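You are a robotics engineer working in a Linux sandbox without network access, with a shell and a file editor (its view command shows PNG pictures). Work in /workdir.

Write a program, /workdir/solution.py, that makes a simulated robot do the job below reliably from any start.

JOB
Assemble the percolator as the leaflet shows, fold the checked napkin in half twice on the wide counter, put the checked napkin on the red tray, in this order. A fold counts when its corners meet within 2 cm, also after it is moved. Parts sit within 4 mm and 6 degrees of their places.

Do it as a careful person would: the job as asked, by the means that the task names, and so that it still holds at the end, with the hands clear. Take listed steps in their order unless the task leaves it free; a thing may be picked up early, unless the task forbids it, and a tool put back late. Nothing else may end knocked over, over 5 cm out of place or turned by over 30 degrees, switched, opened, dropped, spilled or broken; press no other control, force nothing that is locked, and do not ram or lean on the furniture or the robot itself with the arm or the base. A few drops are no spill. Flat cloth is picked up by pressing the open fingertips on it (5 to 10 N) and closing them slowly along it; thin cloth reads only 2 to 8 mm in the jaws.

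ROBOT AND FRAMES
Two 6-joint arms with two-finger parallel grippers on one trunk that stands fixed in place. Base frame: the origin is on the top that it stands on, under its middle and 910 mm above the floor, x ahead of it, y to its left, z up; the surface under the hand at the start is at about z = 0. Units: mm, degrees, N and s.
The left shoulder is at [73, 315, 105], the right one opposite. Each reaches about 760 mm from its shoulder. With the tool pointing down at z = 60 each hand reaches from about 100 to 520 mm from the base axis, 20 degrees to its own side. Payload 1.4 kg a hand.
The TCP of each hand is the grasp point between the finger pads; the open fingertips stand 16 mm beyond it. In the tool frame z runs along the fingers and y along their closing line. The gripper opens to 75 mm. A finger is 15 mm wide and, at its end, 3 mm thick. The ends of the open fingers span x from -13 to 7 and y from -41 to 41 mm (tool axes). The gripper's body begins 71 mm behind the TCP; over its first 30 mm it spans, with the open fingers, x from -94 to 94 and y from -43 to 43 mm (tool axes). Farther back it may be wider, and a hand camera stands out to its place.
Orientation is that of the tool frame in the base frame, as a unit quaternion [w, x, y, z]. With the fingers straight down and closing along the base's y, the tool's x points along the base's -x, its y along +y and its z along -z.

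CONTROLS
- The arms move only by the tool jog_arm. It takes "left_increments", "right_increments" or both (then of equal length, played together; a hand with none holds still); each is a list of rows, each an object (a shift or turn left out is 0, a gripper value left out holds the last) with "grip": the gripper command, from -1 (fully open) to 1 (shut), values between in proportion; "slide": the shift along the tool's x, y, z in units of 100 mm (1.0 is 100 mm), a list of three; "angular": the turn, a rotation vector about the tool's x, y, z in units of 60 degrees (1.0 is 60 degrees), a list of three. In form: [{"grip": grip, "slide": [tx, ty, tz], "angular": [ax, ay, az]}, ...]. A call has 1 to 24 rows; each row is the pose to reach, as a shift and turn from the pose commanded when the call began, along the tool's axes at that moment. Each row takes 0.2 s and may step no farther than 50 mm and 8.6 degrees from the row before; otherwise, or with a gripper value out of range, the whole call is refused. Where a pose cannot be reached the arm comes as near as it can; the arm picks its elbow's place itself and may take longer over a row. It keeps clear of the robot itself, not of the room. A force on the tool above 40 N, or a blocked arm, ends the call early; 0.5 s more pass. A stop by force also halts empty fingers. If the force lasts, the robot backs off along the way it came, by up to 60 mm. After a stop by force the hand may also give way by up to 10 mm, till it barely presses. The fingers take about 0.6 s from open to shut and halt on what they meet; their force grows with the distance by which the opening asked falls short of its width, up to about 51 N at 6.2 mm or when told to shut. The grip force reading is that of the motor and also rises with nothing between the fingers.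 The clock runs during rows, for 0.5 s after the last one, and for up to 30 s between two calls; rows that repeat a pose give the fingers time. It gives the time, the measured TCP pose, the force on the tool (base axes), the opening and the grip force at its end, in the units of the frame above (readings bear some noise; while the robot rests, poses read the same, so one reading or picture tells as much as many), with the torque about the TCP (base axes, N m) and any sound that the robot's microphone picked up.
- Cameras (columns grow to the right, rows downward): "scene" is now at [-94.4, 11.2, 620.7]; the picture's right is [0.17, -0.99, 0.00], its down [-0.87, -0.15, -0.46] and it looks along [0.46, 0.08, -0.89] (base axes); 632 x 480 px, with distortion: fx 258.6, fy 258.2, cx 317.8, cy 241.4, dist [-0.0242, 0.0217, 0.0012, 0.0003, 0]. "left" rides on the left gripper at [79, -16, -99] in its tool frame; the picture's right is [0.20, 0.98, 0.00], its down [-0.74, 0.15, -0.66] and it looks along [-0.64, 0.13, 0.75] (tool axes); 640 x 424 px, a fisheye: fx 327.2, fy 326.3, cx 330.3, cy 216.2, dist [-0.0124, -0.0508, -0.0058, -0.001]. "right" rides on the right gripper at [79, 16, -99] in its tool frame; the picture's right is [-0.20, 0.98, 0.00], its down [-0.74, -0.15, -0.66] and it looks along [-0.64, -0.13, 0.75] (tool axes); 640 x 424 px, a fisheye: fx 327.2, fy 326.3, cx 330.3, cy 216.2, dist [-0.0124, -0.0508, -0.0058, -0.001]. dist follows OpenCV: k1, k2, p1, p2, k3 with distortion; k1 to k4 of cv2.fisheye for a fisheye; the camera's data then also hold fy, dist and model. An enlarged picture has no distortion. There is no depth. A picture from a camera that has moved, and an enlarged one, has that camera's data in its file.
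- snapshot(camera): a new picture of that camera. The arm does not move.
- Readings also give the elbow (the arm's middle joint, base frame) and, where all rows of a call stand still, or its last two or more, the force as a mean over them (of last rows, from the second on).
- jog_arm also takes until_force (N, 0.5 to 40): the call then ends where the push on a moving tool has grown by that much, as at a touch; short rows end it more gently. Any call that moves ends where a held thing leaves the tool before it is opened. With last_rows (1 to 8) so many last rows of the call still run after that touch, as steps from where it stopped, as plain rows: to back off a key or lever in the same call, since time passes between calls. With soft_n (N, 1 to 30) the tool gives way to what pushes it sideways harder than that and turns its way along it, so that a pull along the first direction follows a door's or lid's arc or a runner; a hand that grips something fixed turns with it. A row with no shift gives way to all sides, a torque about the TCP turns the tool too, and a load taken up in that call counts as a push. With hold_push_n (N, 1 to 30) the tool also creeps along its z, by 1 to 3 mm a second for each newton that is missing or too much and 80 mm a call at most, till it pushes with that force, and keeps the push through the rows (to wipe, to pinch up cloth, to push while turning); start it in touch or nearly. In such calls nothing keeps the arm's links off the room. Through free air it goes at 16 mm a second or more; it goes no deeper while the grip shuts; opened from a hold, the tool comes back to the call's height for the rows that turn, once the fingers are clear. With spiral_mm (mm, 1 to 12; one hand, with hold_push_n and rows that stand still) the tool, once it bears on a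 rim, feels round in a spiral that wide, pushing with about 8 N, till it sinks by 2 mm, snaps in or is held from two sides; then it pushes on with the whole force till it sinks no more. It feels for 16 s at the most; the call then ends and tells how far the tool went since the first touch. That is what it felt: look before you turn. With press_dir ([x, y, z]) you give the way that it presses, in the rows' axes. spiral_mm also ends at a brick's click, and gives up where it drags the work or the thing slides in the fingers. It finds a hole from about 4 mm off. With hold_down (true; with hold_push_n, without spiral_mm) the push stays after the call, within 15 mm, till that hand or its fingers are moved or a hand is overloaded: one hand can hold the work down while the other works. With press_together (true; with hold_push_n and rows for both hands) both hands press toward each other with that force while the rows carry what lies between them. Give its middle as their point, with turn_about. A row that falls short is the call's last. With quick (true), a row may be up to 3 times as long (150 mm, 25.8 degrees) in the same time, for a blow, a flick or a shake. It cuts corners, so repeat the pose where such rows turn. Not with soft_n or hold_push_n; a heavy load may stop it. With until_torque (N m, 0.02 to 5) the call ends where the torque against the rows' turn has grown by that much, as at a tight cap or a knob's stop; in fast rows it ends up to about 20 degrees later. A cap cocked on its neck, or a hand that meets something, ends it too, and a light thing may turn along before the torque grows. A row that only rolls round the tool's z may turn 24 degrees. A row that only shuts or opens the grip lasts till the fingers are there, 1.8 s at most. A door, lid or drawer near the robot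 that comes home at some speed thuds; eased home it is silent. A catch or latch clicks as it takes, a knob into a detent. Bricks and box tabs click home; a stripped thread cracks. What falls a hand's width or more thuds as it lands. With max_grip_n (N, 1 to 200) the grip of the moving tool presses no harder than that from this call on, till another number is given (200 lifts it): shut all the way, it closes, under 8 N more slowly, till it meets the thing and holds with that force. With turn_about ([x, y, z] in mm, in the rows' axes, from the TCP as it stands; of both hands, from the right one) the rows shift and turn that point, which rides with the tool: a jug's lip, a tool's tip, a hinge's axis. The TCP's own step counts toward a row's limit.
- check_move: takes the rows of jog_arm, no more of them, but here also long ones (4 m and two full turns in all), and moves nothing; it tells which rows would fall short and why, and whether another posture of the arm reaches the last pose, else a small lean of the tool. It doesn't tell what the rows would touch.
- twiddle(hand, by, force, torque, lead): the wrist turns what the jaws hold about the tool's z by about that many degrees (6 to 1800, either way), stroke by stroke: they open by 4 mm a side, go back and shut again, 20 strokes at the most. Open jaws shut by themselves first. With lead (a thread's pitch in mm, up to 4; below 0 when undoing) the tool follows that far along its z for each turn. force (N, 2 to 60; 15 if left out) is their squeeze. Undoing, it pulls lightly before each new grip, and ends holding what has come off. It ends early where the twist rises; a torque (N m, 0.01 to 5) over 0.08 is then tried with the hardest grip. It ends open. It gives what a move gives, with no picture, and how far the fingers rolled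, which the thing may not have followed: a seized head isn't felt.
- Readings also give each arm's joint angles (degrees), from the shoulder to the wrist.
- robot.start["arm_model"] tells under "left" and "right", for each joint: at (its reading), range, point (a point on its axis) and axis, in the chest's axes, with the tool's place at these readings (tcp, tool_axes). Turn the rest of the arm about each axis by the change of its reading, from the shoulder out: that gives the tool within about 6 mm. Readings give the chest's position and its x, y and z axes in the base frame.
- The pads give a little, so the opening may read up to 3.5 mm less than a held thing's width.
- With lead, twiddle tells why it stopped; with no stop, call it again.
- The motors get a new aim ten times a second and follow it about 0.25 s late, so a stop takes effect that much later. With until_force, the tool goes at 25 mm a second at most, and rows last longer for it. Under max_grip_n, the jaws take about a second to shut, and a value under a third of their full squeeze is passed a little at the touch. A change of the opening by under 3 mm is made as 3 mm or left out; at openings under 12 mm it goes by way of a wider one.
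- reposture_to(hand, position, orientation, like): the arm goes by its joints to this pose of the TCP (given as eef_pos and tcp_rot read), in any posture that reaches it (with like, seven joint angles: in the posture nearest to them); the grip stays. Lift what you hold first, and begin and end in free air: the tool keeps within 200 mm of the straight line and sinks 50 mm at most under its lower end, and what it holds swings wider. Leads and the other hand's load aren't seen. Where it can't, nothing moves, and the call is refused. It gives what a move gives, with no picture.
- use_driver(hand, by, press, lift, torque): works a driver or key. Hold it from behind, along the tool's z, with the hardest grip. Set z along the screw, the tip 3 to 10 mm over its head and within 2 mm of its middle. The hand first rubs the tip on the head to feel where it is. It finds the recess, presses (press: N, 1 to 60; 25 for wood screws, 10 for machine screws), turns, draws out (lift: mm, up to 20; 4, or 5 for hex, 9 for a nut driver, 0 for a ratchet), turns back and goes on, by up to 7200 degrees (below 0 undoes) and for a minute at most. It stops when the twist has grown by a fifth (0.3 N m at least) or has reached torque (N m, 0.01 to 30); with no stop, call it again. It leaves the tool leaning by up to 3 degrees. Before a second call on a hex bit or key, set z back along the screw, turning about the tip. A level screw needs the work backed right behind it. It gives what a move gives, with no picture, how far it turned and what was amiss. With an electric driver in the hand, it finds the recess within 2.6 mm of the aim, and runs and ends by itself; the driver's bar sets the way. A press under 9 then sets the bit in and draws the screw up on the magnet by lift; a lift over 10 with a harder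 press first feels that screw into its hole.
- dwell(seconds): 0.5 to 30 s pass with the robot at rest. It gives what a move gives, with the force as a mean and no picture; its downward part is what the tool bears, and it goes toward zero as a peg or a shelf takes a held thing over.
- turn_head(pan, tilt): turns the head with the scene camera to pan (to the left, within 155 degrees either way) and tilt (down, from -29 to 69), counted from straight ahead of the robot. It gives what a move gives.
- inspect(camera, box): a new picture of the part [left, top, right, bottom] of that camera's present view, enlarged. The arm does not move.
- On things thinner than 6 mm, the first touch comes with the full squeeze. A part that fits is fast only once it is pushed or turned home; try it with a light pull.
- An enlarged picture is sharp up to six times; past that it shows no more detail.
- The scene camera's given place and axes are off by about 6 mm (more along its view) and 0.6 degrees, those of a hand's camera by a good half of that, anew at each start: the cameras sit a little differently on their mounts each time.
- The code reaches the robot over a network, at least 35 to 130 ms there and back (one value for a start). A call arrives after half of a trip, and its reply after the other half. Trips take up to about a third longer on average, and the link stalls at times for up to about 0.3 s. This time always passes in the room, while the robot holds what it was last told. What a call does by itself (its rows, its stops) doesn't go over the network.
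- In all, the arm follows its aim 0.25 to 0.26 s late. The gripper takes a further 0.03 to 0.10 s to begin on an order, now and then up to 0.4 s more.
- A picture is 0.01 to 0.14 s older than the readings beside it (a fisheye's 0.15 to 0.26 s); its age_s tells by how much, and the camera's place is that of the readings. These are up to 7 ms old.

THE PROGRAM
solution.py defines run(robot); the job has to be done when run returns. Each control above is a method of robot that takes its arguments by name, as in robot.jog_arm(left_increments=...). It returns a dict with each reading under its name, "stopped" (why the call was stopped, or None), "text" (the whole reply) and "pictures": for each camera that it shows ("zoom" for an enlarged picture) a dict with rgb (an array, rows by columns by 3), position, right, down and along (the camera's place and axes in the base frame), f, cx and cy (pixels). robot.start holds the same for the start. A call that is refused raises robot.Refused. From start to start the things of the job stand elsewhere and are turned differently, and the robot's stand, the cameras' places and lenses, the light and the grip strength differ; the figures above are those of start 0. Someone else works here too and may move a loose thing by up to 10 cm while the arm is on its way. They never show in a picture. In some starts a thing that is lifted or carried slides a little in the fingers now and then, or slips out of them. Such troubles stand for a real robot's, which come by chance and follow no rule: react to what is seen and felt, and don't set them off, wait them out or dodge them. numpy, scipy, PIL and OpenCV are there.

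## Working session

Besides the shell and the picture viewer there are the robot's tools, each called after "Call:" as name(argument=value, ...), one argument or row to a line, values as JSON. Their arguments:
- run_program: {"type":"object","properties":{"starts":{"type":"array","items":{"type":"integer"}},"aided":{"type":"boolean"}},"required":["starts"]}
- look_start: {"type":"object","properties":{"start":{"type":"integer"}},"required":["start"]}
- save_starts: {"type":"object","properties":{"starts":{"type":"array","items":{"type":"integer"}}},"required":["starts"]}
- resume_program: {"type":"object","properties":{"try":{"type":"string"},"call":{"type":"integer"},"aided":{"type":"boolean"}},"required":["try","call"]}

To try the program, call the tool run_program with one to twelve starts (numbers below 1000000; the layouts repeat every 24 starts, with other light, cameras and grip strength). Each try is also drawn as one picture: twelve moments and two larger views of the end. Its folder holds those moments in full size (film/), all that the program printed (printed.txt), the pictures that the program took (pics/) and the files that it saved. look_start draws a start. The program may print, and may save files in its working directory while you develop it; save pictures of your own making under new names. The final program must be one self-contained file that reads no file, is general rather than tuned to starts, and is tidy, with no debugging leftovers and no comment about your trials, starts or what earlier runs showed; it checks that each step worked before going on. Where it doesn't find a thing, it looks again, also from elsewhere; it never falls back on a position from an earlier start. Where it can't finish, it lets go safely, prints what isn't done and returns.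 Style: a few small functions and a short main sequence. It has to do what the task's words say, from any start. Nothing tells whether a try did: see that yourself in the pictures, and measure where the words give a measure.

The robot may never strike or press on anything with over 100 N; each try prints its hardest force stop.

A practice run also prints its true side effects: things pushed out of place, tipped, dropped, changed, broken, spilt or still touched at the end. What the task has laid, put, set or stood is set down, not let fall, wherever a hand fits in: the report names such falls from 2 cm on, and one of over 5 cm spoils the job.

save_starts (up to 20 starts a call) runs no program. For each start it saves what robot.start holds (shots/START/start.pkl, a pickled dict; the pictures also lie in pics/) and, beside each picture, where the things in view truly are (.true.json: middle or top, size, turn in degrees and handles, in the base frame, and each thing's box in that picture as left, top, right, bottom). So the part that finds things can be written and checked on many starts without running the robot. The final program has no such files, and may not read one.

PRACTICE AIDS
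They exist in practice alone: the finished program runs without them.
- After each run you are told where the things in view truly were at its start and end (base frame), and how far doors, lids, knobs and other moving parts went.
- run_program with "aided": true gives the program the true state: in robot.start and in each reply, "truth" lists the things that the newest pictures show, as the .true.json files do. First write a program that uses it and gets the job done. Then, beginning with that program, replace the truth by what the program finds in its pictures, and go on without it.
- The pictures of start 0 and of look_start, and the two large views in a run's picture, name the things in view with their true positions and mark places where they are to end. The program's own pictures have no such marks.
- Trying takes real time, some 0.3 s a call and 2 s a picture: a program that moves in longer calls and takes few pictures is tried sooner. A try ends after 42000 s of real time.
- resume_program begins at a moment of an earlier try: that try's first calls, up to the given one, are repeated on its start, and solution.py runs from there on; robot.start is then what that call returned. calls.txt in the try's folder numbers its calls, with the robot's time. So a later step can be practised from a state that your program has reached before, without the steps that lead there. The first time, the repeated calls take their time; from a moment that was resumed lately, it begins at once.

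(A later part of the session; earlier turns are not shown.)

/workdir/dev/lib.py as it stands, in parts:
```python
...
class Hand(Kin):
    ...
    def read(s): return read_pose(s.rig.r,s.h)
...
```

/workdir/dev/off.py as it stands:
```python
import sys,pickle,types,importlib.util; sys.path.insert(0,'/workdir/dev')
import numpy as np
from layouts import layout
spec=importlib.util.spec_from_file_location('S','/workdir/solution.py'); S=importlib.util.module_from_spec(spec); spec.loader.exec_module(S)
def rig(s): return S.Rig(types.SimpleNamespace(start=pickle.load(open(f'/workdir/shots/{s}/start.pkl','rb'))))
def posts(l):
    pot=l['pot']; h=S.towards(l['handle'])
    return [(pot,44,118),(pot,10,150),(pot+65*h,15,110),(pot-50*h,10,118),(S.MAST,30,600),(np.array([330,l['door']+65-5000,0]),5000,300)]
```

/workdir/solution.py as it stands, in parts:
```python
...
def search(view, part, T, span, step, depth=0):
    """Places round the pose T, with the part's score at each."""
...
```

```bash
cd /workdir && cat dev/src/e_cloth_vision.py dev/src/g_delivery.py
```

```text
# ---------------------------------------------------------------- seeing the napkin

Layers = namedtuple('Layers', 'grid shown cloth counter checks')


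def disk(radius):
    return cv2.getStructuringElement(cv2.MORPH_ELLIPSE, (2 * round(radius) + 1,) * 2)


def layers(view, grid):
    """On a level grid: where anything shows, the checked cloth and the green counter, and the checks' contrast."""
    res = grid[1, 0, 0] - grid[0, 0, 0]
    image = view.top_down(grid)
    seen = np.isfinite(image).all(-1)
    r, g, b = np.moveaxis(np.nan_to_num(image) + 4, -1, 0)
    counter, yellow = (r < 0.7 * g) & (b < 1.1 * g) & seen, (g - b) / (g + b)
    dots = (yellow > 0.2) & (r > 0.9 * g) & (r < 1.7 * g) & (g > 50) & seen
    level = blur(g * dots, 20 / res) / (blur(dots, 20 / res) + 1e-6)
    cloth = (cv2.dilate(dots.astype(np.uint8), disk(12 / res)) > 0) & ~counter & (g > 0.7 * level) & seen
    share = blur(cloth, 12 / res) + 1e-6
    checks = (yellow - blur(yellow * cloth, 12 / res) / share) * cloth
    return Layers(grid, seen, cloth, counter, checks / np.sqrt(blur(checks ** 2, 12 / res) / share + 1e-3))


COUNTER = plane((60, -540), (660, 100), 1, 2)


def overview(rig, grid):
    """The layers as the scene camera shows them, with the hands out of its way."""
    rig.park()
    view = rig.scene(grid[[0, -1], 0, 0], grid[0, [0, -1], 1])
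    cv2.imwrite(f's{rig.robot.n:03d}_look.jpg', cv2.resize(view.rgb[..., ::-1].astype(np.uint8), (632, 480)))  # dbg
    return layers(view, grid)


def calibrate(arm, reference, sigma=0.5):
    """Match the hand camera's picture of the napkin to the scene camera's, and learn the arm's errors from it."""
    view, move = arm.look(), np.zeros(6)
    start, H = view.pose, arm.sensitivity(view.eye)
    prior = np.linalg.inv(H @ (arm.cov + DRIFT) @ H.T + np.diag([1, 1, 1, .005, .005, .005]) ** 2)
    for scale in np.repeat((7, 4, 2, 1), 5):
        seen, rays = layers(view, reference.grid), reference.grid - view.eye
        known, both = (seen.cloth | seen.counter) & (reference.cloth | reference.counter), seen.cloth & reference.cloth
        terms = [(3 * seen.cloth, 3 * reference.cloth, known), (seen.checks, reference.checks, both)]
        A, b = prior.copy(), -prior @ move
        for mine, theirs, mask in terms[:2 if scale <= 2 else 1]:
            mine, theirs = (blur(image * mask, scale) / (blur(mask, scale) + 1e-3) for image in (mine, theirs))
            (gx, gy), error, d = np.array(np.gradient((mine + theirs) / 2, 2))[:, mask], (mine - theirs)[mask], rays[mask]
            slope = np.c_[gx, gy, -(gx * d[:, 0] + gy * d[:, 1]) / d[:, 2]]
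            J = np.c_[slope, np.cross(d, slope)]
            weighted = J.T * 0.5 / scale ** 2 / ((norm(d) / 200) ** 2 + 0.5) / (1 + (error / 0.7) ** 2)
            A, b = A + weighted @ J, b + weighted @ error
        move = move + np.linalg.solve(A, b)
        view.pose = nudge(start, move)
    match = np.corrcoef(seen.checks[both], reference.checks[both])[0, 1] if both.sum() > 200 else 0
    fits = match > 0.65 or match > 0.25 and np.mean((seen.cloth == reference.cloth)[known]) > 0.9
    if not fits or match < .6: say('cal', arm.side[0], (move * [1, 1, 1, 57, 57, 57]).round(), match, np.mean((seen.cloth == reference.cloth)[known]))  # dbg
    if fits:
        arm.learn(start[:3, 3], move, np.array([1, 1, 1, .01, .01, .01]) * sigma)
    return fits


def warm_up(rig):
    """Learn the left arm's errors from two looks at the napkin."""
    arm = rig.left
    for hand in rig.arms:
        rig.rise(hand, 200)
    reference = overview(rig, COUNTER)
    poses = [tips_at(p, arm.bearing(p) + roll, 10) for p, roll in (([300, -60, 0], 15), ([330, -20, 0], -15))]
    rig.go({arm: arm.swing(arm.raised(poses[0], 260))}, width=75)
    for T in poses:
        rig.go({arm: arm.raised(T, 170)})
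        if not arm.mount.any():
            arm.find_mount()
        calibrate(arm, reference)
    rig.rise(arm, 250)


def silhouette(seen, share=1.0):
    """The points on the rim of the largest piece of cloth, and of those that have at least that share of its area."""
    mask = cv2.morphologyEx(seen.cloth.astype(np.uint8), cv2.MORPH_OPEN, disk(1))
    rims = cv2.findContours(mask, cv2.RETR_EXTERNAL, cv2.CHAIN_APPROX_NONE)[0]
    largest = max(map(cv2.contourArea, rims), default=0)
    if largest < 800:
        raise Trouble('the napkin is not in sight')
    rim = np.vstack([rim for rim in rims if cv2.contourArea(rim) >= share * largest])
    return seen.grid[rim[:, 0, 1], rim[:, 0, 0]] * FLAT


def outermost(rim, way):
    """The corner of the rim that points that way."""
    reach = rim @ way
    return rim[reach > reach.max() - 2].mean(0) + 2 * way


def corners_of(rim):
    """The near left, near right, far right and far left corner of an oblong rim; a hidden one is where its sides meet."""
    points = rim[:, :2].astype(np.float32)
    box = cv2.boxPoints(cv2.minAreaRect(points))
    yaw, sides = (heading(box[1] - box[0]) + 45) % 90 - 45, []
    for angle in (90, 180, 270, 0, 90):
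        reach = rim @ towards(yaw + angle)
        dx, dy, x, y = cv2.fitLine(points[reach > reach.max() - 25], cv2.DIST_WELSCH, 3, 0.01, 0.01)[:, 0]
        sides.append(np.array([[x, y, 0], [x + dx, y + dy, 0]]))
    ways = [towards(yaw + angle) for angle in (135, 225, 315, 45)]
    pairs = [(outermost(rim, way), crossing(sides[i:i + 2])) for i, way in enumerate(ways)]
    return np.array([met if (met - shown) @ way > 11 else shown for (shown, met), way in zip(pairs, ways)])


def corner_seen(arm, near, way, within):
    """Where the hand's camera shows the corner that is expected near that place, and at its height."""
    seen = layers(arm.look(), plane(near - 70, near + 70, near[2] + 1, 0.5))
    corner = outermost(silhouette(seen, 0.1), way) + UP * near[2]
    if norm(corner - near) > within or np.mean((seen.shown & ~seen.cloth)[norm(seen.grid - corner - way * 4) < 8]) < 0.5:
        raise Trouble('the napkin is not where it was seen')
    return corner


MAST = np.array([40.0, 0.0, 0.0])


def obstacles(rig):
    """Posts (place, radius, top) that stand for the pot, its knob, handle and spout, the mast, the microwave and its handle."""
    pot, view = find_pot(rig, LID)
    ways = circle([0, 0, 0], 1, 72)
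    ring = view.top_down(np.array([pot + r * ways + UP * z for r, z in ((55, 100), (65, 100), (75, 95), (75, 80))])) + 4
    black = (ring.max(-1) < 0.6 * np.nanmedian(ring.max(-1))) & (ring[..., 0] > 0.5 * ring[..., 1])
    handle = ways[np.argmax(black.mean(0) + 0.2 * ways @ unit(pot - view.eye))]
    grid = plane((200, -700), (600, -350), 0, 2)
    red, green, _ = np.moveaxis(np.nan_to_num(rig.scene((200, 600), (-700, -350)).top_down(grid)), -1, 0)
    level = np.log(blur(np.maximum(green - red, 0), 1) + 8)
    front = grid[0, 3 + np.clip(level[:, 6:] - level[:, :-6], 0, 1).mean(0).argmax(), 1]
    return [(pot, 44, 118), (pot, 10, 150), (pot + 65 * handle, 15, 110), (pot - 50 * handle, 10, 118),
            (MAST, 30, 600), (np.array([330, front - 5000, 0]), 5000, 300), (np.array([295, front - 20, 0]), 70, 300)]


# ---------------------------------------------------------------- the way to the tray

HALF = 90  # half the side of the twice folded napkin
POSES = np.stack(np.meshgrid(np.arange(100, 500, 10), np.arange(-300, 300, 10), np.arange(-30, 140, 6), indexing='ij'), -1)
STEPS = lattice(*[(-1, 0, 1)] * 3).astype(int)


def tightness(room):
    return 1 + (np.maximum(25 - room, 0) / 8) ** 2


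def pull_cost(poses, tray, posts, base):
    """How bad it is to pull the napkin straight ahead from these poses on to the tray."""
    angle, places = np.radians(poses[..., 2]), poses * FLAT
    ways = np.stack([np.cos(angle), np.sin(angle), 0 * angle], -1)
    ahead, aside = np.sum((tray[:3, 3] - places) * ways, -1), np.cross(ways, tray[:3, 3] - places)[..., 2]
    rooms = [oblong_room(poses + ways * ahead[..., None] * f, (HALF, HALF), posts) for f in np.linspace(0, 1, 10)]
    cramped = np.maximum(195 - norm(places + ways * HALF / 2 - base), 0) + np.maximum(15 - off_tray(tray, places + ways * (HALF + 20)), 0)
    return 2 * np.abs(ahead) / 10 * np.mean(tightness(np.array(rooms)), 0) + (aside / 8) ** 2 + cramped + 1e3 * ((ahead < 0) | (poses[..., 2] > 100))


def plan_lane(pose, tray, posts, base):
    """The poses (x, y, heading) through which the napkin slides to where it is best pulled on to the tray."""
    square = lattice(*[np.linspace(-TRAY_HALF, TRAY_HALF, 9)] * 2, [0])
    rim = [(p, -10, 0) for p in apply(tray, square[np.abs(square).max(1) == TRAY_HALF])]
    costs, stop = tightness(oblong_room(POSES, (HALF, HALF), posts + rim)), pull_cost(POSES, tray, posts, base)
    to_go, lengths = stop, 0.5 * norm(STEPS)
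    for _ in range(90):
        to_go = np.minimum(stop, costs + grey_erosion(to_go, structure=-lengths.reshape(3, 3, 3), mode='nearest'))
    index, path = np.unravel_index(norm(POSES - pose).argmin(), stop.shape), [pose]
    while to_go[index] < stop[index] - 4 * (len(path) == 1):
        options = np.clip(index + STEPS, 0, np.array(stop.shape) - 1)
        index = tuple(options[np.argmin(to_go[tuple(options.T)] + lengths)])
        path.append(POSES[index])
    return uniform_filter1d(np.array(path + path[-1:] * 2, float), 5, axis=0, mode='nearest') if path[1:] else []


class Delivery:
    """Takes the folded napkin to the tray. It stays lying all the way, as its layers would slip if it hung."""

    def __init__(self, napkin):
        self.rig, self.napkin = napkin.rig, napkin
        self.heading, self.tray = 0, None  # the way that the second crease faces

    def look(self, near):
        """Find the napkin, and which of its sides is the second crease."""
        self.napkin.look(near)
        self.heading += (heading(self.napkin.forward) - self.heading + 45) % 90 - 45

    def stage(self):
        """Slide the napkin round the pot, crease first, till it lies before the tray."""
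        rig, napkin = self.rig, self.napkin
        posts = napkin.barriers
        for _ in range(10):
            pose = at_height(napkin.middle, self.heading)
            path = plan_lane(pose, self.tray, posts, rig.left.base)
            if len(path) < 5:
                return
            arm = rig.right if pose[1] < -120 else rig.left
            reach = np.maximum(norm((path - pose) * FLAT) / 170, (path[:, 1] + 170) / 100 * (arm is rig.right))
            path = path[np.maximum.accumulate(reach) < 1]
            say('lane', pose.round(), path[-1].round(), oblong_room(path, (HALF, HALF), posts).min())  # dbg
            napkin.slide(arm, napkin.middle, [motion(napkin.middle, (step - pose) * FLAT, step[2] - pose[2]) for step in path])
            self.heading += 0.85 * (path[-1, 2] - pose[2])
            self.look(path[-1] * FLAT)
        raise Trouble('the napkin does not get to the tray')

    def pull(self):
        """Pin the napkin behind its crease, roll the crease up against that finger, and draw it over the tray's rim."""
        rig, napkin, arm, way = self.rig, self.napkin, self.rig.left, towards(self.heading)
        pin = napkin.edge(napkin.middle, way) - way * 42
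        move = (self.tray[:3, 3] - napkin.middle) * FLAT
        napkin.approach(arm, pin + way * OPENING / 2, self.heading + np.array([-90, 90]),
                        [rigid(p=way * d + UP * 35) for d in (-30, 50, 130)], OPENING)
        close(arm, 'g')  # dbg
        rows = [jog_row(inv(arm.pose) @ shift(arm.pose, way * (max(width, 8) - OPENING) / 2), width)
                for width in (*range(OPENING, 12, -4), 0, 0, 0)]
        try:
            rig.jog({arm: rows}, hold_push_n=PRESS, press_dir=downward(arm))
        except Trouble:
            rig.jaws(arm, 0, 0)
        say('rolled', arm.width); close(arm, 'g')  # dbg
        if arm.width > 1:
            held = arm.pose
            rig.go({arm: shift(held, UP * 40)}, step=10)
            moves = [way * (move @ way) * f for f in (0.1, 0.3, 0.5, 0.7)] + [move]
            rig.go({arm: [arm.raised(shift(held, d), 35) for d in moves]}, step=8)
            rig.go({arm: arm.raised(shift(held, move), TRAY_FLOOR + 10)}, step=8)
            shot(rig, 'x'); close(arm, 'g')  # dbg
        rig.jaws(arm, 20, 40, 60)
        rig.rise(arm, 200)
        self.look(self.tray[:3, 3] * FLAT)

    def tidy(self):
        """Slide the napkin clear of the tray's rim."""
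        napkin = self.napkin
        for _ in range(3):
            say('tidy', off_tray(self.tray, napkin.rim).max())  # dbg
            if off_tray(self.tray, napkin.rim).max() < -12:
                return
            move = (self.tray[:3, 3] - napkin.middle) * FLAT
            angle = (heading(self.tray[:3, 0]) - self.heading + 45) % 90 - 45
            napkin.slide(self.rig.left, at_height(napkin.middle, TRAY_FLOOR),
                         [motion(napkin.middle, move * f, angle * f) for f in np.linspace(0.2, 1, 5)])
            self.look(self.tray[:3, 3] * FLAT)

    def run(self):
        self.look(self.napkin.middle)
        self.tray = find_tray(self.rig.scene((110, 620), (90, 640), (0, 20)))
        self.stage()
        self.pull()
        self.tidy()


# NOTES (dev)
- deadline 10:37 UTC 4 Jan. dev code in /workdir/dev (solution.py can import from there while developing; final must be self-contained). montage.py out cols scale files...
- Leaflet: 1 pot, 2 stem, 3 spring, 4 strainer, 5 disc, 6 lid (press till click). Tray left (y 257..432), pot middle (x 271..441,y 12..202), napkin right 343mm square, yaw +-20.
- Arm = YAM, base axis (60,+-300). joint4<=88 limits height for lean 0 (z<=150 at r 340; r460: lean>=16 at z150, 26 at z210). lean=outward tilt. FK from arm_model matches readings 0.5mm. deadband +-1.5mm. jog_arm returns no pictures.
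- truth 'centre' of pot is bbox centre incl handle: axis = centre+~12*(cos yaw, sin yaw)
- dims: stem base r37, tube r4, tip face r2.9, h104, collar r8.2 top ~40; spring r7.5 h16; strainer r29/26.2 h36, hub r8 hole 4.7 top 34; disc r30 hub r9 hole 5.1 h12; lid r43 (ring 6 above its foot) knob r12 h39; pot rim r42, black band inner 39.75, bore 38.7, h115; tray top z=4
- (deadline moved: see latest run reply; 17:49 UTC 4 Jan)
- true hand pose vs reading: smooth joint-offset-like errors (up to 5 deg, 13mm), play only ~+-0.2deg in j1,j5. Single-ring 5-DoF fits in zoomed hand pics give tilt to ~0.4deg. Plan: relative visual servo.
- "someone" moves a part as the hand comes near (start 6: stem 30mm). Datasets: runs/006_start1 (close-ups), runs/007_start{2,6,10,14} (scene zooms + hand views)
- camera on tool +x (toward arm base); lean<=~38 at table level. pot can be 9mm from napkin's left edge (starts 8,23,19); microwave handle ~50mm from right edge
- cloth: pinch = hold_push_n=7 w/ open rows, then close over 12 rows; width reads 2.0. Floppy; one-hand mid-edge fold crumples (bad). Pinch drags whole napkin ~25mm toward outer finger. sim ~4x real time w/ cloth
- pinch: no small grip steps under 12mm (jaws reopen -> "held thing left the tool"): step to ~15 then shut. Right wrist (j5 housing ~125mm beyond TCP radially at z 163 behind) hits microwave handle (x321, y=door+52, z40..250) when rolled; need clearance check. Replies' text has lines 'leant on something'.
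< truncated lines 263-278 >
...ainer model scaled .978
```

```bash
cd /workdir && cat tags.py; cat /tmp/v.py | head -50; ls runs/140*; cat runs/140*/out.txt; ls runs/140*/film | head -20; nproc
```

```text
import cv2,numpy as np,sys,glob
# tags.py "a b c:0 c:1" size dirs
tags=sys.argv[1].split(); S=int(sys.argv[2]); rows=[]
def g(im): return (255*(im/max(np.percentile(im,99),1)).clip(0,1)**.75).astype(np.uint8)
for d in sys.argv[3:]:
    ims=[]
    for t in tags:
        t,_,i=t.partition(':')
        try: im=cv2.imread(sorted(glob.glob(f'{d}/s*_{t}.jpg'))[int(i or -1)])
        except: im=np.zeros((480,632,3),np.uint8)
        im=im if im.shape[0]==260 else im[60:400,130:498] if t=='look' else im[60:440,110:522] if im.shape[0]==480 else im[:,90:550]
        ims.append(cv2.resize(g(im),(S,S*12//13),interpolation=cv2.INTER_AREA))
    r=np.hstack(ims); cv2.putText(r,d[5:],(2,14),0,.5,(0,255,255),1)
    n=-(-len(tags)*S//1950); k=-(-len(tags)//n); r=np.hstack([r,np.zeros((r.shape[0],(k*n-len(tags))*S,3),np.uint8)]); rows+=np.split(r,n,1)
cv2.imwrite('pics/m.png',np.vstack(rows))
import sys,json,glob,os,cv2,re; sys.path.insert(0,'/workdir/dev')
from off import *
def load(f):
    j=json.load(open(f[:-4]+'.json')); j['rgb']=cv2.imread(f)[...,::-1]; return S.View(j)
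ims=[]
for d in sorted(glob.glob('/workdir/runs/*_start*')):
    if int(os.path.basename(d)[:3])<95 or not os.path.exists(d+'/out.txt'): continue
    L=[l for l in open(d+'/out.txt') if re.search(r'gaps( \d+){6} \[\[',l)]
    if not L: continue
    l=L[0]; C=np.array(eval(re.search(r'\[\[.*\]\]',l)[0])); g=list(map(int,re.search(r'gaps((?: \d+){6})',l)[1].split())); n=int(l.split('#')[1])
    if max(g)>60 or len(C)!=4: continue
    j=cv2.imread(f'{d}/s{n:03d}_look.jpg')
    if j is None: continue
    f=min(glob.glob(d+'/pics/*_zoom.png'),key=lambda f:np.abs(cv2.resize(cv2.imread(f),(632,480)).astype(int)-j).mean())
    v=load(f); rim=S.silhouette(S.layers(v,S.COUNTER)); c=S.corners_of(rim); fw=S.unit(c[3]-c[0]+c[2]-c[1]); lf=np.cross(S.UP,fw); m=c.mean(0)
    a,b=(rim-m)@fw,(rim-m)@lf; k=(b<-35)
    T=a[k].max()-a[k].min(); 
    print(os.path.basename(d),'pairD',g[2],'pairN',g[3],'out',C[0]-C[1],'in',C[3]-C[1],'N>crease',round(T-(C[1,0]-C[:,0].min())),l.split('z')[1].split('#')[0])
    u=np.arange(120,-120,-1.); im=np.ascontiguousarray(np.nan_to_num(v.top_down(m+u[:,None,None]*fw+u[None,:,None]*lf+S.UP*5))[...,::-1].astype(np.uint8)); cv2.putText(im,os.path.basename(d),(2,12),0,.45,(255,255,255),1); ims.append(im)
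ims+=[ims[0]*0]*(-len(ims)%8); cv2.imwrite('/workdir/pics/m.png',np.vstack([np.hstack(ims[i:i+8]) for i in range(0,len(ims),8)]))
calls.txt
film
film.png
out.txt
pics
printed.txt
s006_L.jpg
s012_L.jpg
s013_R.jpg
s017_R.jpg
s018_L.jpg
s020_d.jpg
s021_d.jpg
s024_e.jpg
s027_look.jpg
s999_z.jpg
solution.py
out 2 [269,-246,0] [247,115] [257,115]
out 3 [271,-248,0] [245,100] [254,100]
lay l154/115:157 l156/104:177 r156/112:180 r88/62:177 l86/65:173
down [[195,-12,26],[202,-25,35],[191,-26,0],[198,-29,1]] [188 -7 19] # 22
look [ 305. -128.] 6 [170. 166.] gaps 58 55 16 7 70 66 [[-10,24],[22,-25],[15,-25],[-26,26]] z 44 # 27
00_260s.png
01_260s.png
02_277s.png
03_277s.png
04_277s.png
05_277s.png
06_298s.png
07_298s.png
08_298s.png
09_298s.png
10_301s.png
11_301s.png
2
```

View /workdir/pics/m.png

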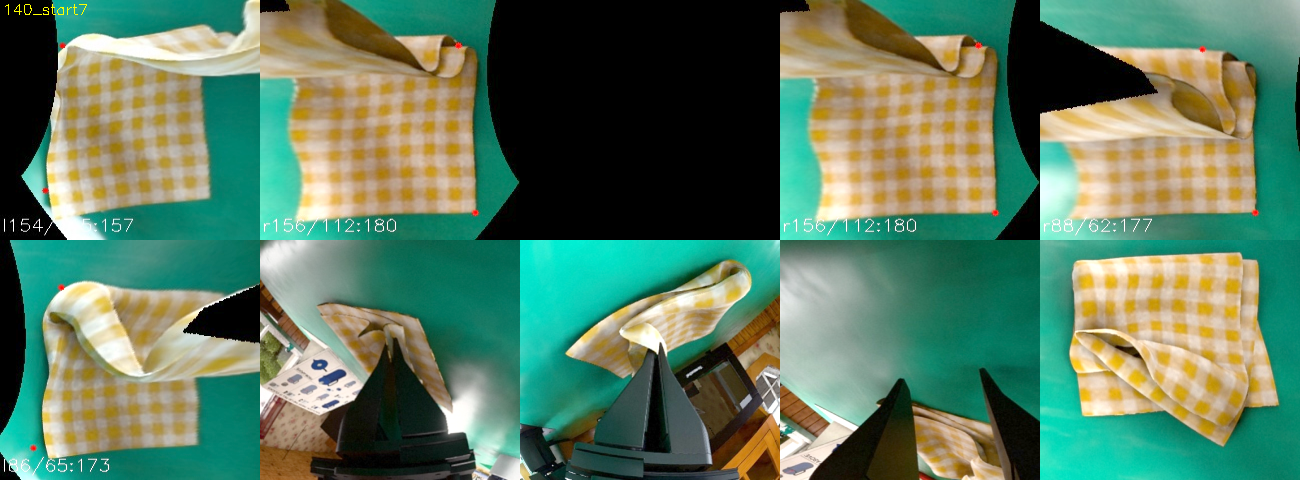

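```bash
cd /workdir && timeout 500 python3 /tmp/v.py
```

```text
095_start99 pairD 10 pairN 2 out [18  3] in [12  7] N>crease 179  27 
097_start99 pairD 10 pairN 1 out [18  2] in [10  6] N>crease 185  30 
098_start113 pairD 2 pairN 9 out [-16   5] in [-15   3] N>crease 166  20 
100_start101 pairD 14 pairN 5 out [ 4 -7] in [-3  4] N>crease 177  28 
100_start113 pairD 5 pairN 9 out [-22  10] in [-26  13] N>crease 159  21 
100_start90 pairD 4 pairN 8 out [13  4] in [15  6] N>crease 176  27 
103_start1 pairD 10 pairN 9 out [-16  -2] in [-14   1] N>crease 166  37 
103_start113 pairD 9 pairN 7 out [-13   7] in [-21   6] N>crease 165  23 
103_start14 pairD 6 pairN 10 out [-14  12] in [-17  16] N>crease 161  26 
103_start2 pairD 14 pairN 8 out [-34   9] in [-46   0] N>crease 150  27 
103_start23 pairD 31 pairN 12 out [ 15 -40] in [  1 -12] N>crease 164  31 
103_start7 pairD 17 pairN 6 out [-4 32] in [ 6 35] N>crease 151  35 
105_start2 pairD 4 pairN 9 out [ 5 32] in [ 3 36] N>crease 179  28 
108_start113 pairD 11 pairN 7 out [  6 -28] in [ -6 -28] N>crease 149  38 
117_start113 pairD 19 pairN 3 out [-20  29] in [-29  45] N>crease 153  25 
120_start113 pairD 15 pairN 10 out [-25  38] in [-25  53] N>crease 140  31 
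122_start113 pairD 19 pairN 4 out [2 1] in [-6 18] N>crease 164  24 
123_start1 pairD 38 pairN 5 out [-9 21] in [-30  49] N>crease 154  29 
125_start113 pairD 19 pairN 4 out [2 1] in [-6 18] N>crease 164  24 
126_start2 pairD 14 pairN 8 out [-34   9] in [-46   0] N>crease 150  27 
128_start113 pairD 14 pairN 7 out [-14  10] in [-27  11] N>crease 164  40 
129_start113 pairD 14 pairN 7 out [-16   9] in [-29   9] N>crease 161  40 
130_start113 pairD 14 pairN 7 out [-22  20] in [-35  22] N>crease 157  39 
131_start20 pairD 14 pairN 6 out [ 3 -6] in [-10   0] N>crease 167  34 
132_start1 pairD 17 pairN 10 out [-16 -10] in [-27 -22] N>crease 167  43 
132_start113 pairD 11 pairN 12 out [ -6 -19] in [  5 -17] N>crease 180  42 
138_start7 pairD 21 pairN 7 out [10 36] in [-7 48] N>crease 177  33 
139_start7 pairD 13 pairN 7 out [-43  20] in [-54  25] N>crease 144  41 
```

View /workdir/pics/m.png

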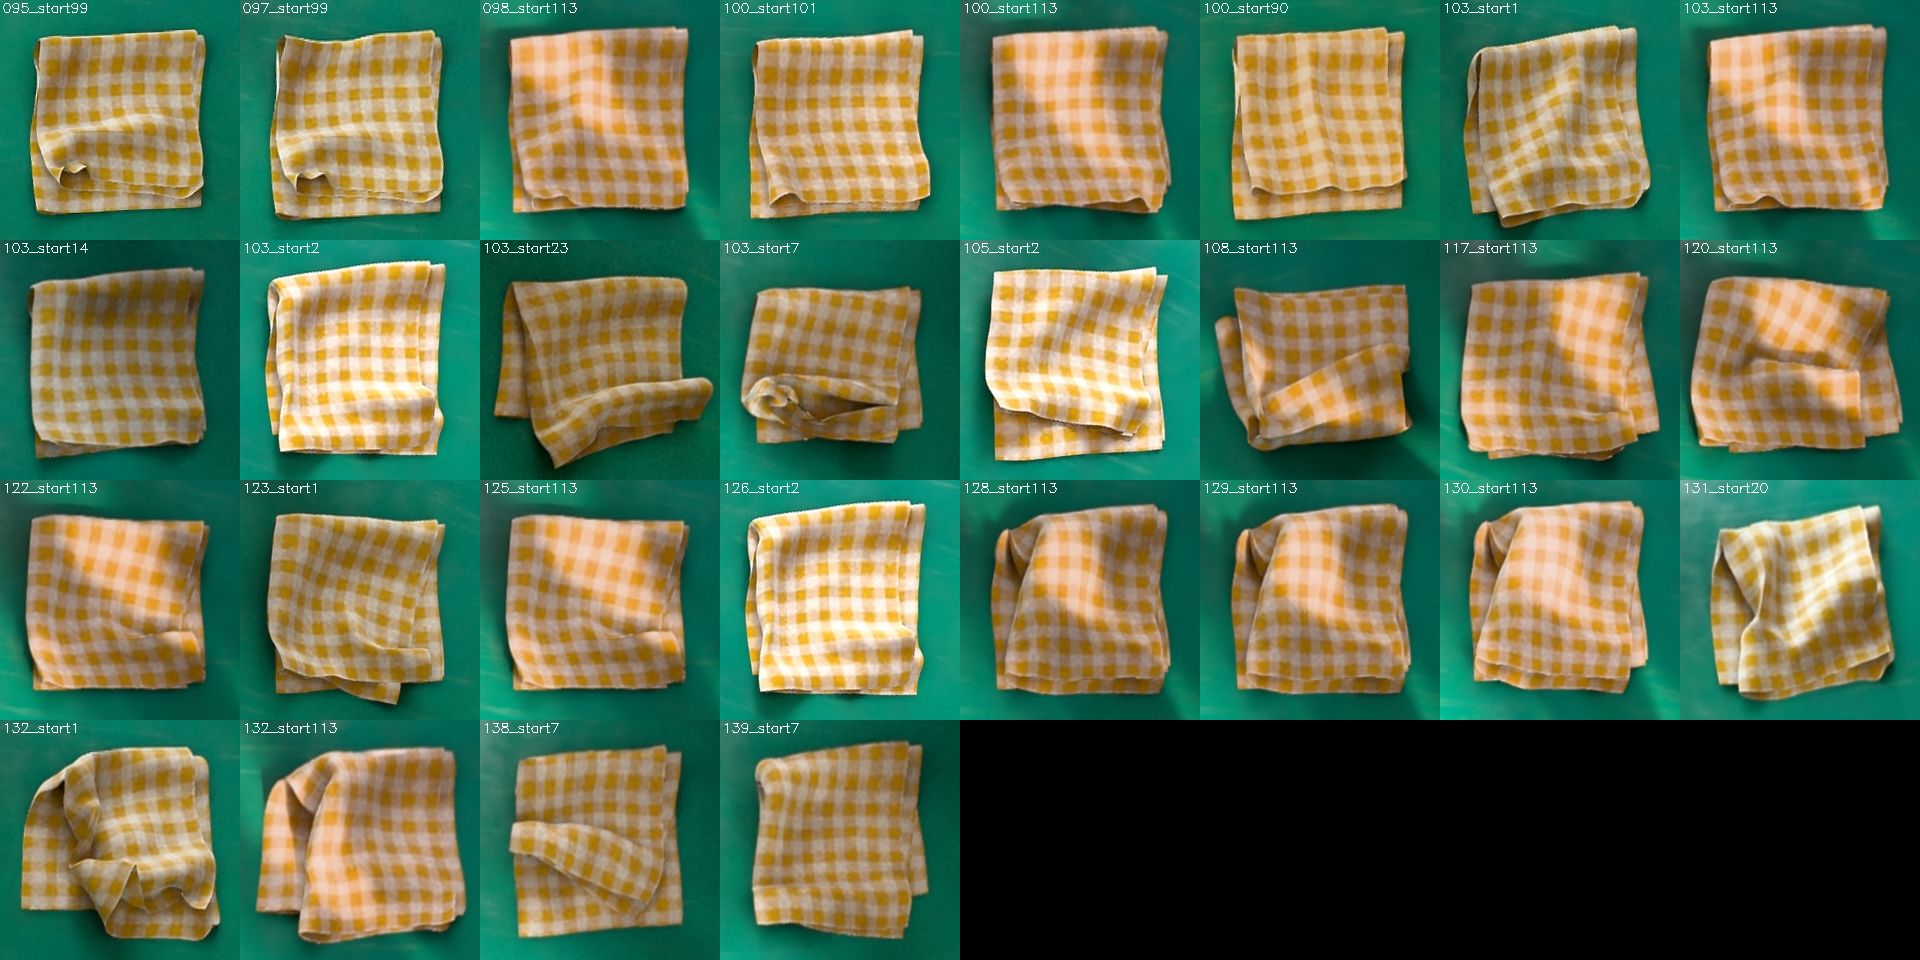

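```bash
cd /workdir && for d in runs/100_start101 runs/103_start1; do echo "== $d"; python3 - <<E
import re
s=open('$d/solution.py').read()
for name in ('flip','lay','let_go','track'):
    m=re.search(r'    def %s\(self.*?(?=\n    def |\n\n\nclass|\n\n\n)'%name,s,re.S)
    if m and ('$d'.endswith('t1') or name=='flip'): print('\n'.join(l for l in m[0].split('\n') if not l.endswith('# dbg')))
E
done; grep -h "scrape\|held\|down\|trk" runs/100_start{101,90,113}/out.txt runs/103_start{1,113,14,2}/out.txt | cut -c1-150 | head -60
```

```text
== runs/100_start101
    def flip(self):
        """Take the far corners of the doubled napkin, draw it out a little, and lay them on the near ones."""
        rig, napkin, forward = self.rig, self.napkin, self.napkin.forward
        grips = {arm: self.scrape(arm, corner) for arm, corner in zip(rig.arms[::-1], napkin.corners[2:])}
        stances = dict.fromkeys(grips, (30, 0, 0))
        rig.go(self.route(grips, forward, stances, [(0, 60, 20), (25, 105, 30), (60, 150, 40)]), step=12)
        end = napkin.middle - forward * 20
        rim = silhouette(layers(rig.scene(end[0] + np.array([-110, 110]), end[1] + np.array([-160, 160])), plane(end - 170, end + 170, 1, 1)))
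        ends = {}
        for arm, (short, inset) in zip(grips, LAID):
            outward = np.cross(UP, forward) * arm.sign
            ends[arm] = outermost(rim, unit(outward - 1.5 * forward)) + forward * short - outward * inset + UP * 8 * (arm is rig.left)
        paths = self.route(ends, forward, stances, [(130, 140, 30), (92, 103, 30), (55, 67, 40), (22, 34, 40), (0, 15, 40)])
        rig.go(paths, step=12)
        rig.settle({arm: path[-1] for arm, path in paths.items()}, 2.5)
        self.let_go(forward, stances)
== runs/103_start1
    def let_go(self, forward, stances):
        """Raise the upper fingers of the tilted hands off the cloth, and draw the lower ones out from under it."""
        rig = self.rig
        opened = {arm: shift(arm.pose, 18 * upper_side(arm.pose)) for arm in rig.arms}
        rig.go(opened, step=8, width=38)
        clear = {arm: apply(T, TIP) - 25 * unit(T[:3, 2] * FLAT) for arm, T in opened.items()}
        rig.go(self.route(clear, forward, stances, [(0, 10, 45), (-10, 30, 45), (25, 145, 45)]), step=15)

scrape [7, -3, 10, -4, 28] 1.70 -48 [[7,-11,11],[13,-10,5]]
scrape [0, -6, 3, -8, 31] 1.50 -35
held [[25,20,25],[28,12,27],[339,2,0],[344,5,1]] [25 22 22] # 157
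down [[178,6,19],[179,-1,19],[188,-10,0],[193,-9,1]] [174 4 16] # 166
scrape [5, -3, 4, -4, 20] 1.90 -48 [[7,-2,14],[17,-2,16]]
scrape [4, -4, 3, -6, 27] 1.90 -42
held [[25,19,23],[28,10,16],[339,3,0],[348,3,1]] [25 21 22] # 157
down [[189,9,16],[185,0,11],[211,-5,0],[219,-4,1]] [188 8 16] # 166
scrape [5, -3, 4, -5, 24] 1.80 -44 [[-8,2,15],[2,2,9]]
scrape [4, -4, 4, -6, 28] 1.80 -50
held [[28,20,26],[32,9,26],[339,-4,0],[347,2,1]] [27 17 24] # 146
down [[193,35,16],[193,22,15],[181,11,0],[190,14,1]] [187 30 16] # 155
scrape [6, -3, 11, -4, 28] 1.60 19 [[-13,-39,51],[-4,2,16]]
scrape [7, -2, 6, -3, 19] 2.00 50 [[-6,2,6],[-1,3,13]]
scrape [5, -4, 3, -5, 22] 2.00 45
held [[39,23,28],[39,22,19],[336,-8,0],[345,-7,0]] [34 37 21] # 205
down [[182,1,22],[176,0,15],[171,-16,0],[180,-17,1]] [174 8 15] # 219
scrape [7, -3, 4, -5, 23] 1.00 24 [[-2,-28,59],[3,1,11]]
scrape [4, -3, 8, -4, 23] 2.10 45 [[0,-1,17],[4,1,-8]]
scrape [5, -2, 3, -5, 31] 1.80 48
held [[41,35,18],[46,19,37],[340,-3,0],[347,0,1]] [39 38 22] # 195
down [[189,42,10],[199,22,22],[190,14,-1],[195,17,1]] [187 41 19] # 209
scrape [7, -2, 11, -3, 26] 1.60 52 [[-7,2,13],[-2,2,10]]
scrape [4, -4, 3, -7, 32] 1.60 44
held [[26,20,23],[29,14,22],[343,-7,0],[351,0,0]] [27 25 21] # 248
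down [[191,15,12],[192,8,13],[193,-10,0],[202,-4,1]] [191 16 14] # 262
scrape [6, -2, 11, -4, 27] 1.60 20 [[-2,-36,53],[6,4,3]]
scrape [8, -2, 6, -3, 20] 2.00 39 [[7,3,7],[15,4,-10]]
scrape [1, -6, 4, -6, 18] 2.00 37
held [[42,24,25],[47,10,35],[336,-2,0],[344,-1,1]] [35 34 21] # 211
down [[191,11,14],[198,-2,25],[188,-8,-1],[196,-9,0]] [184 14 16] # 225
```

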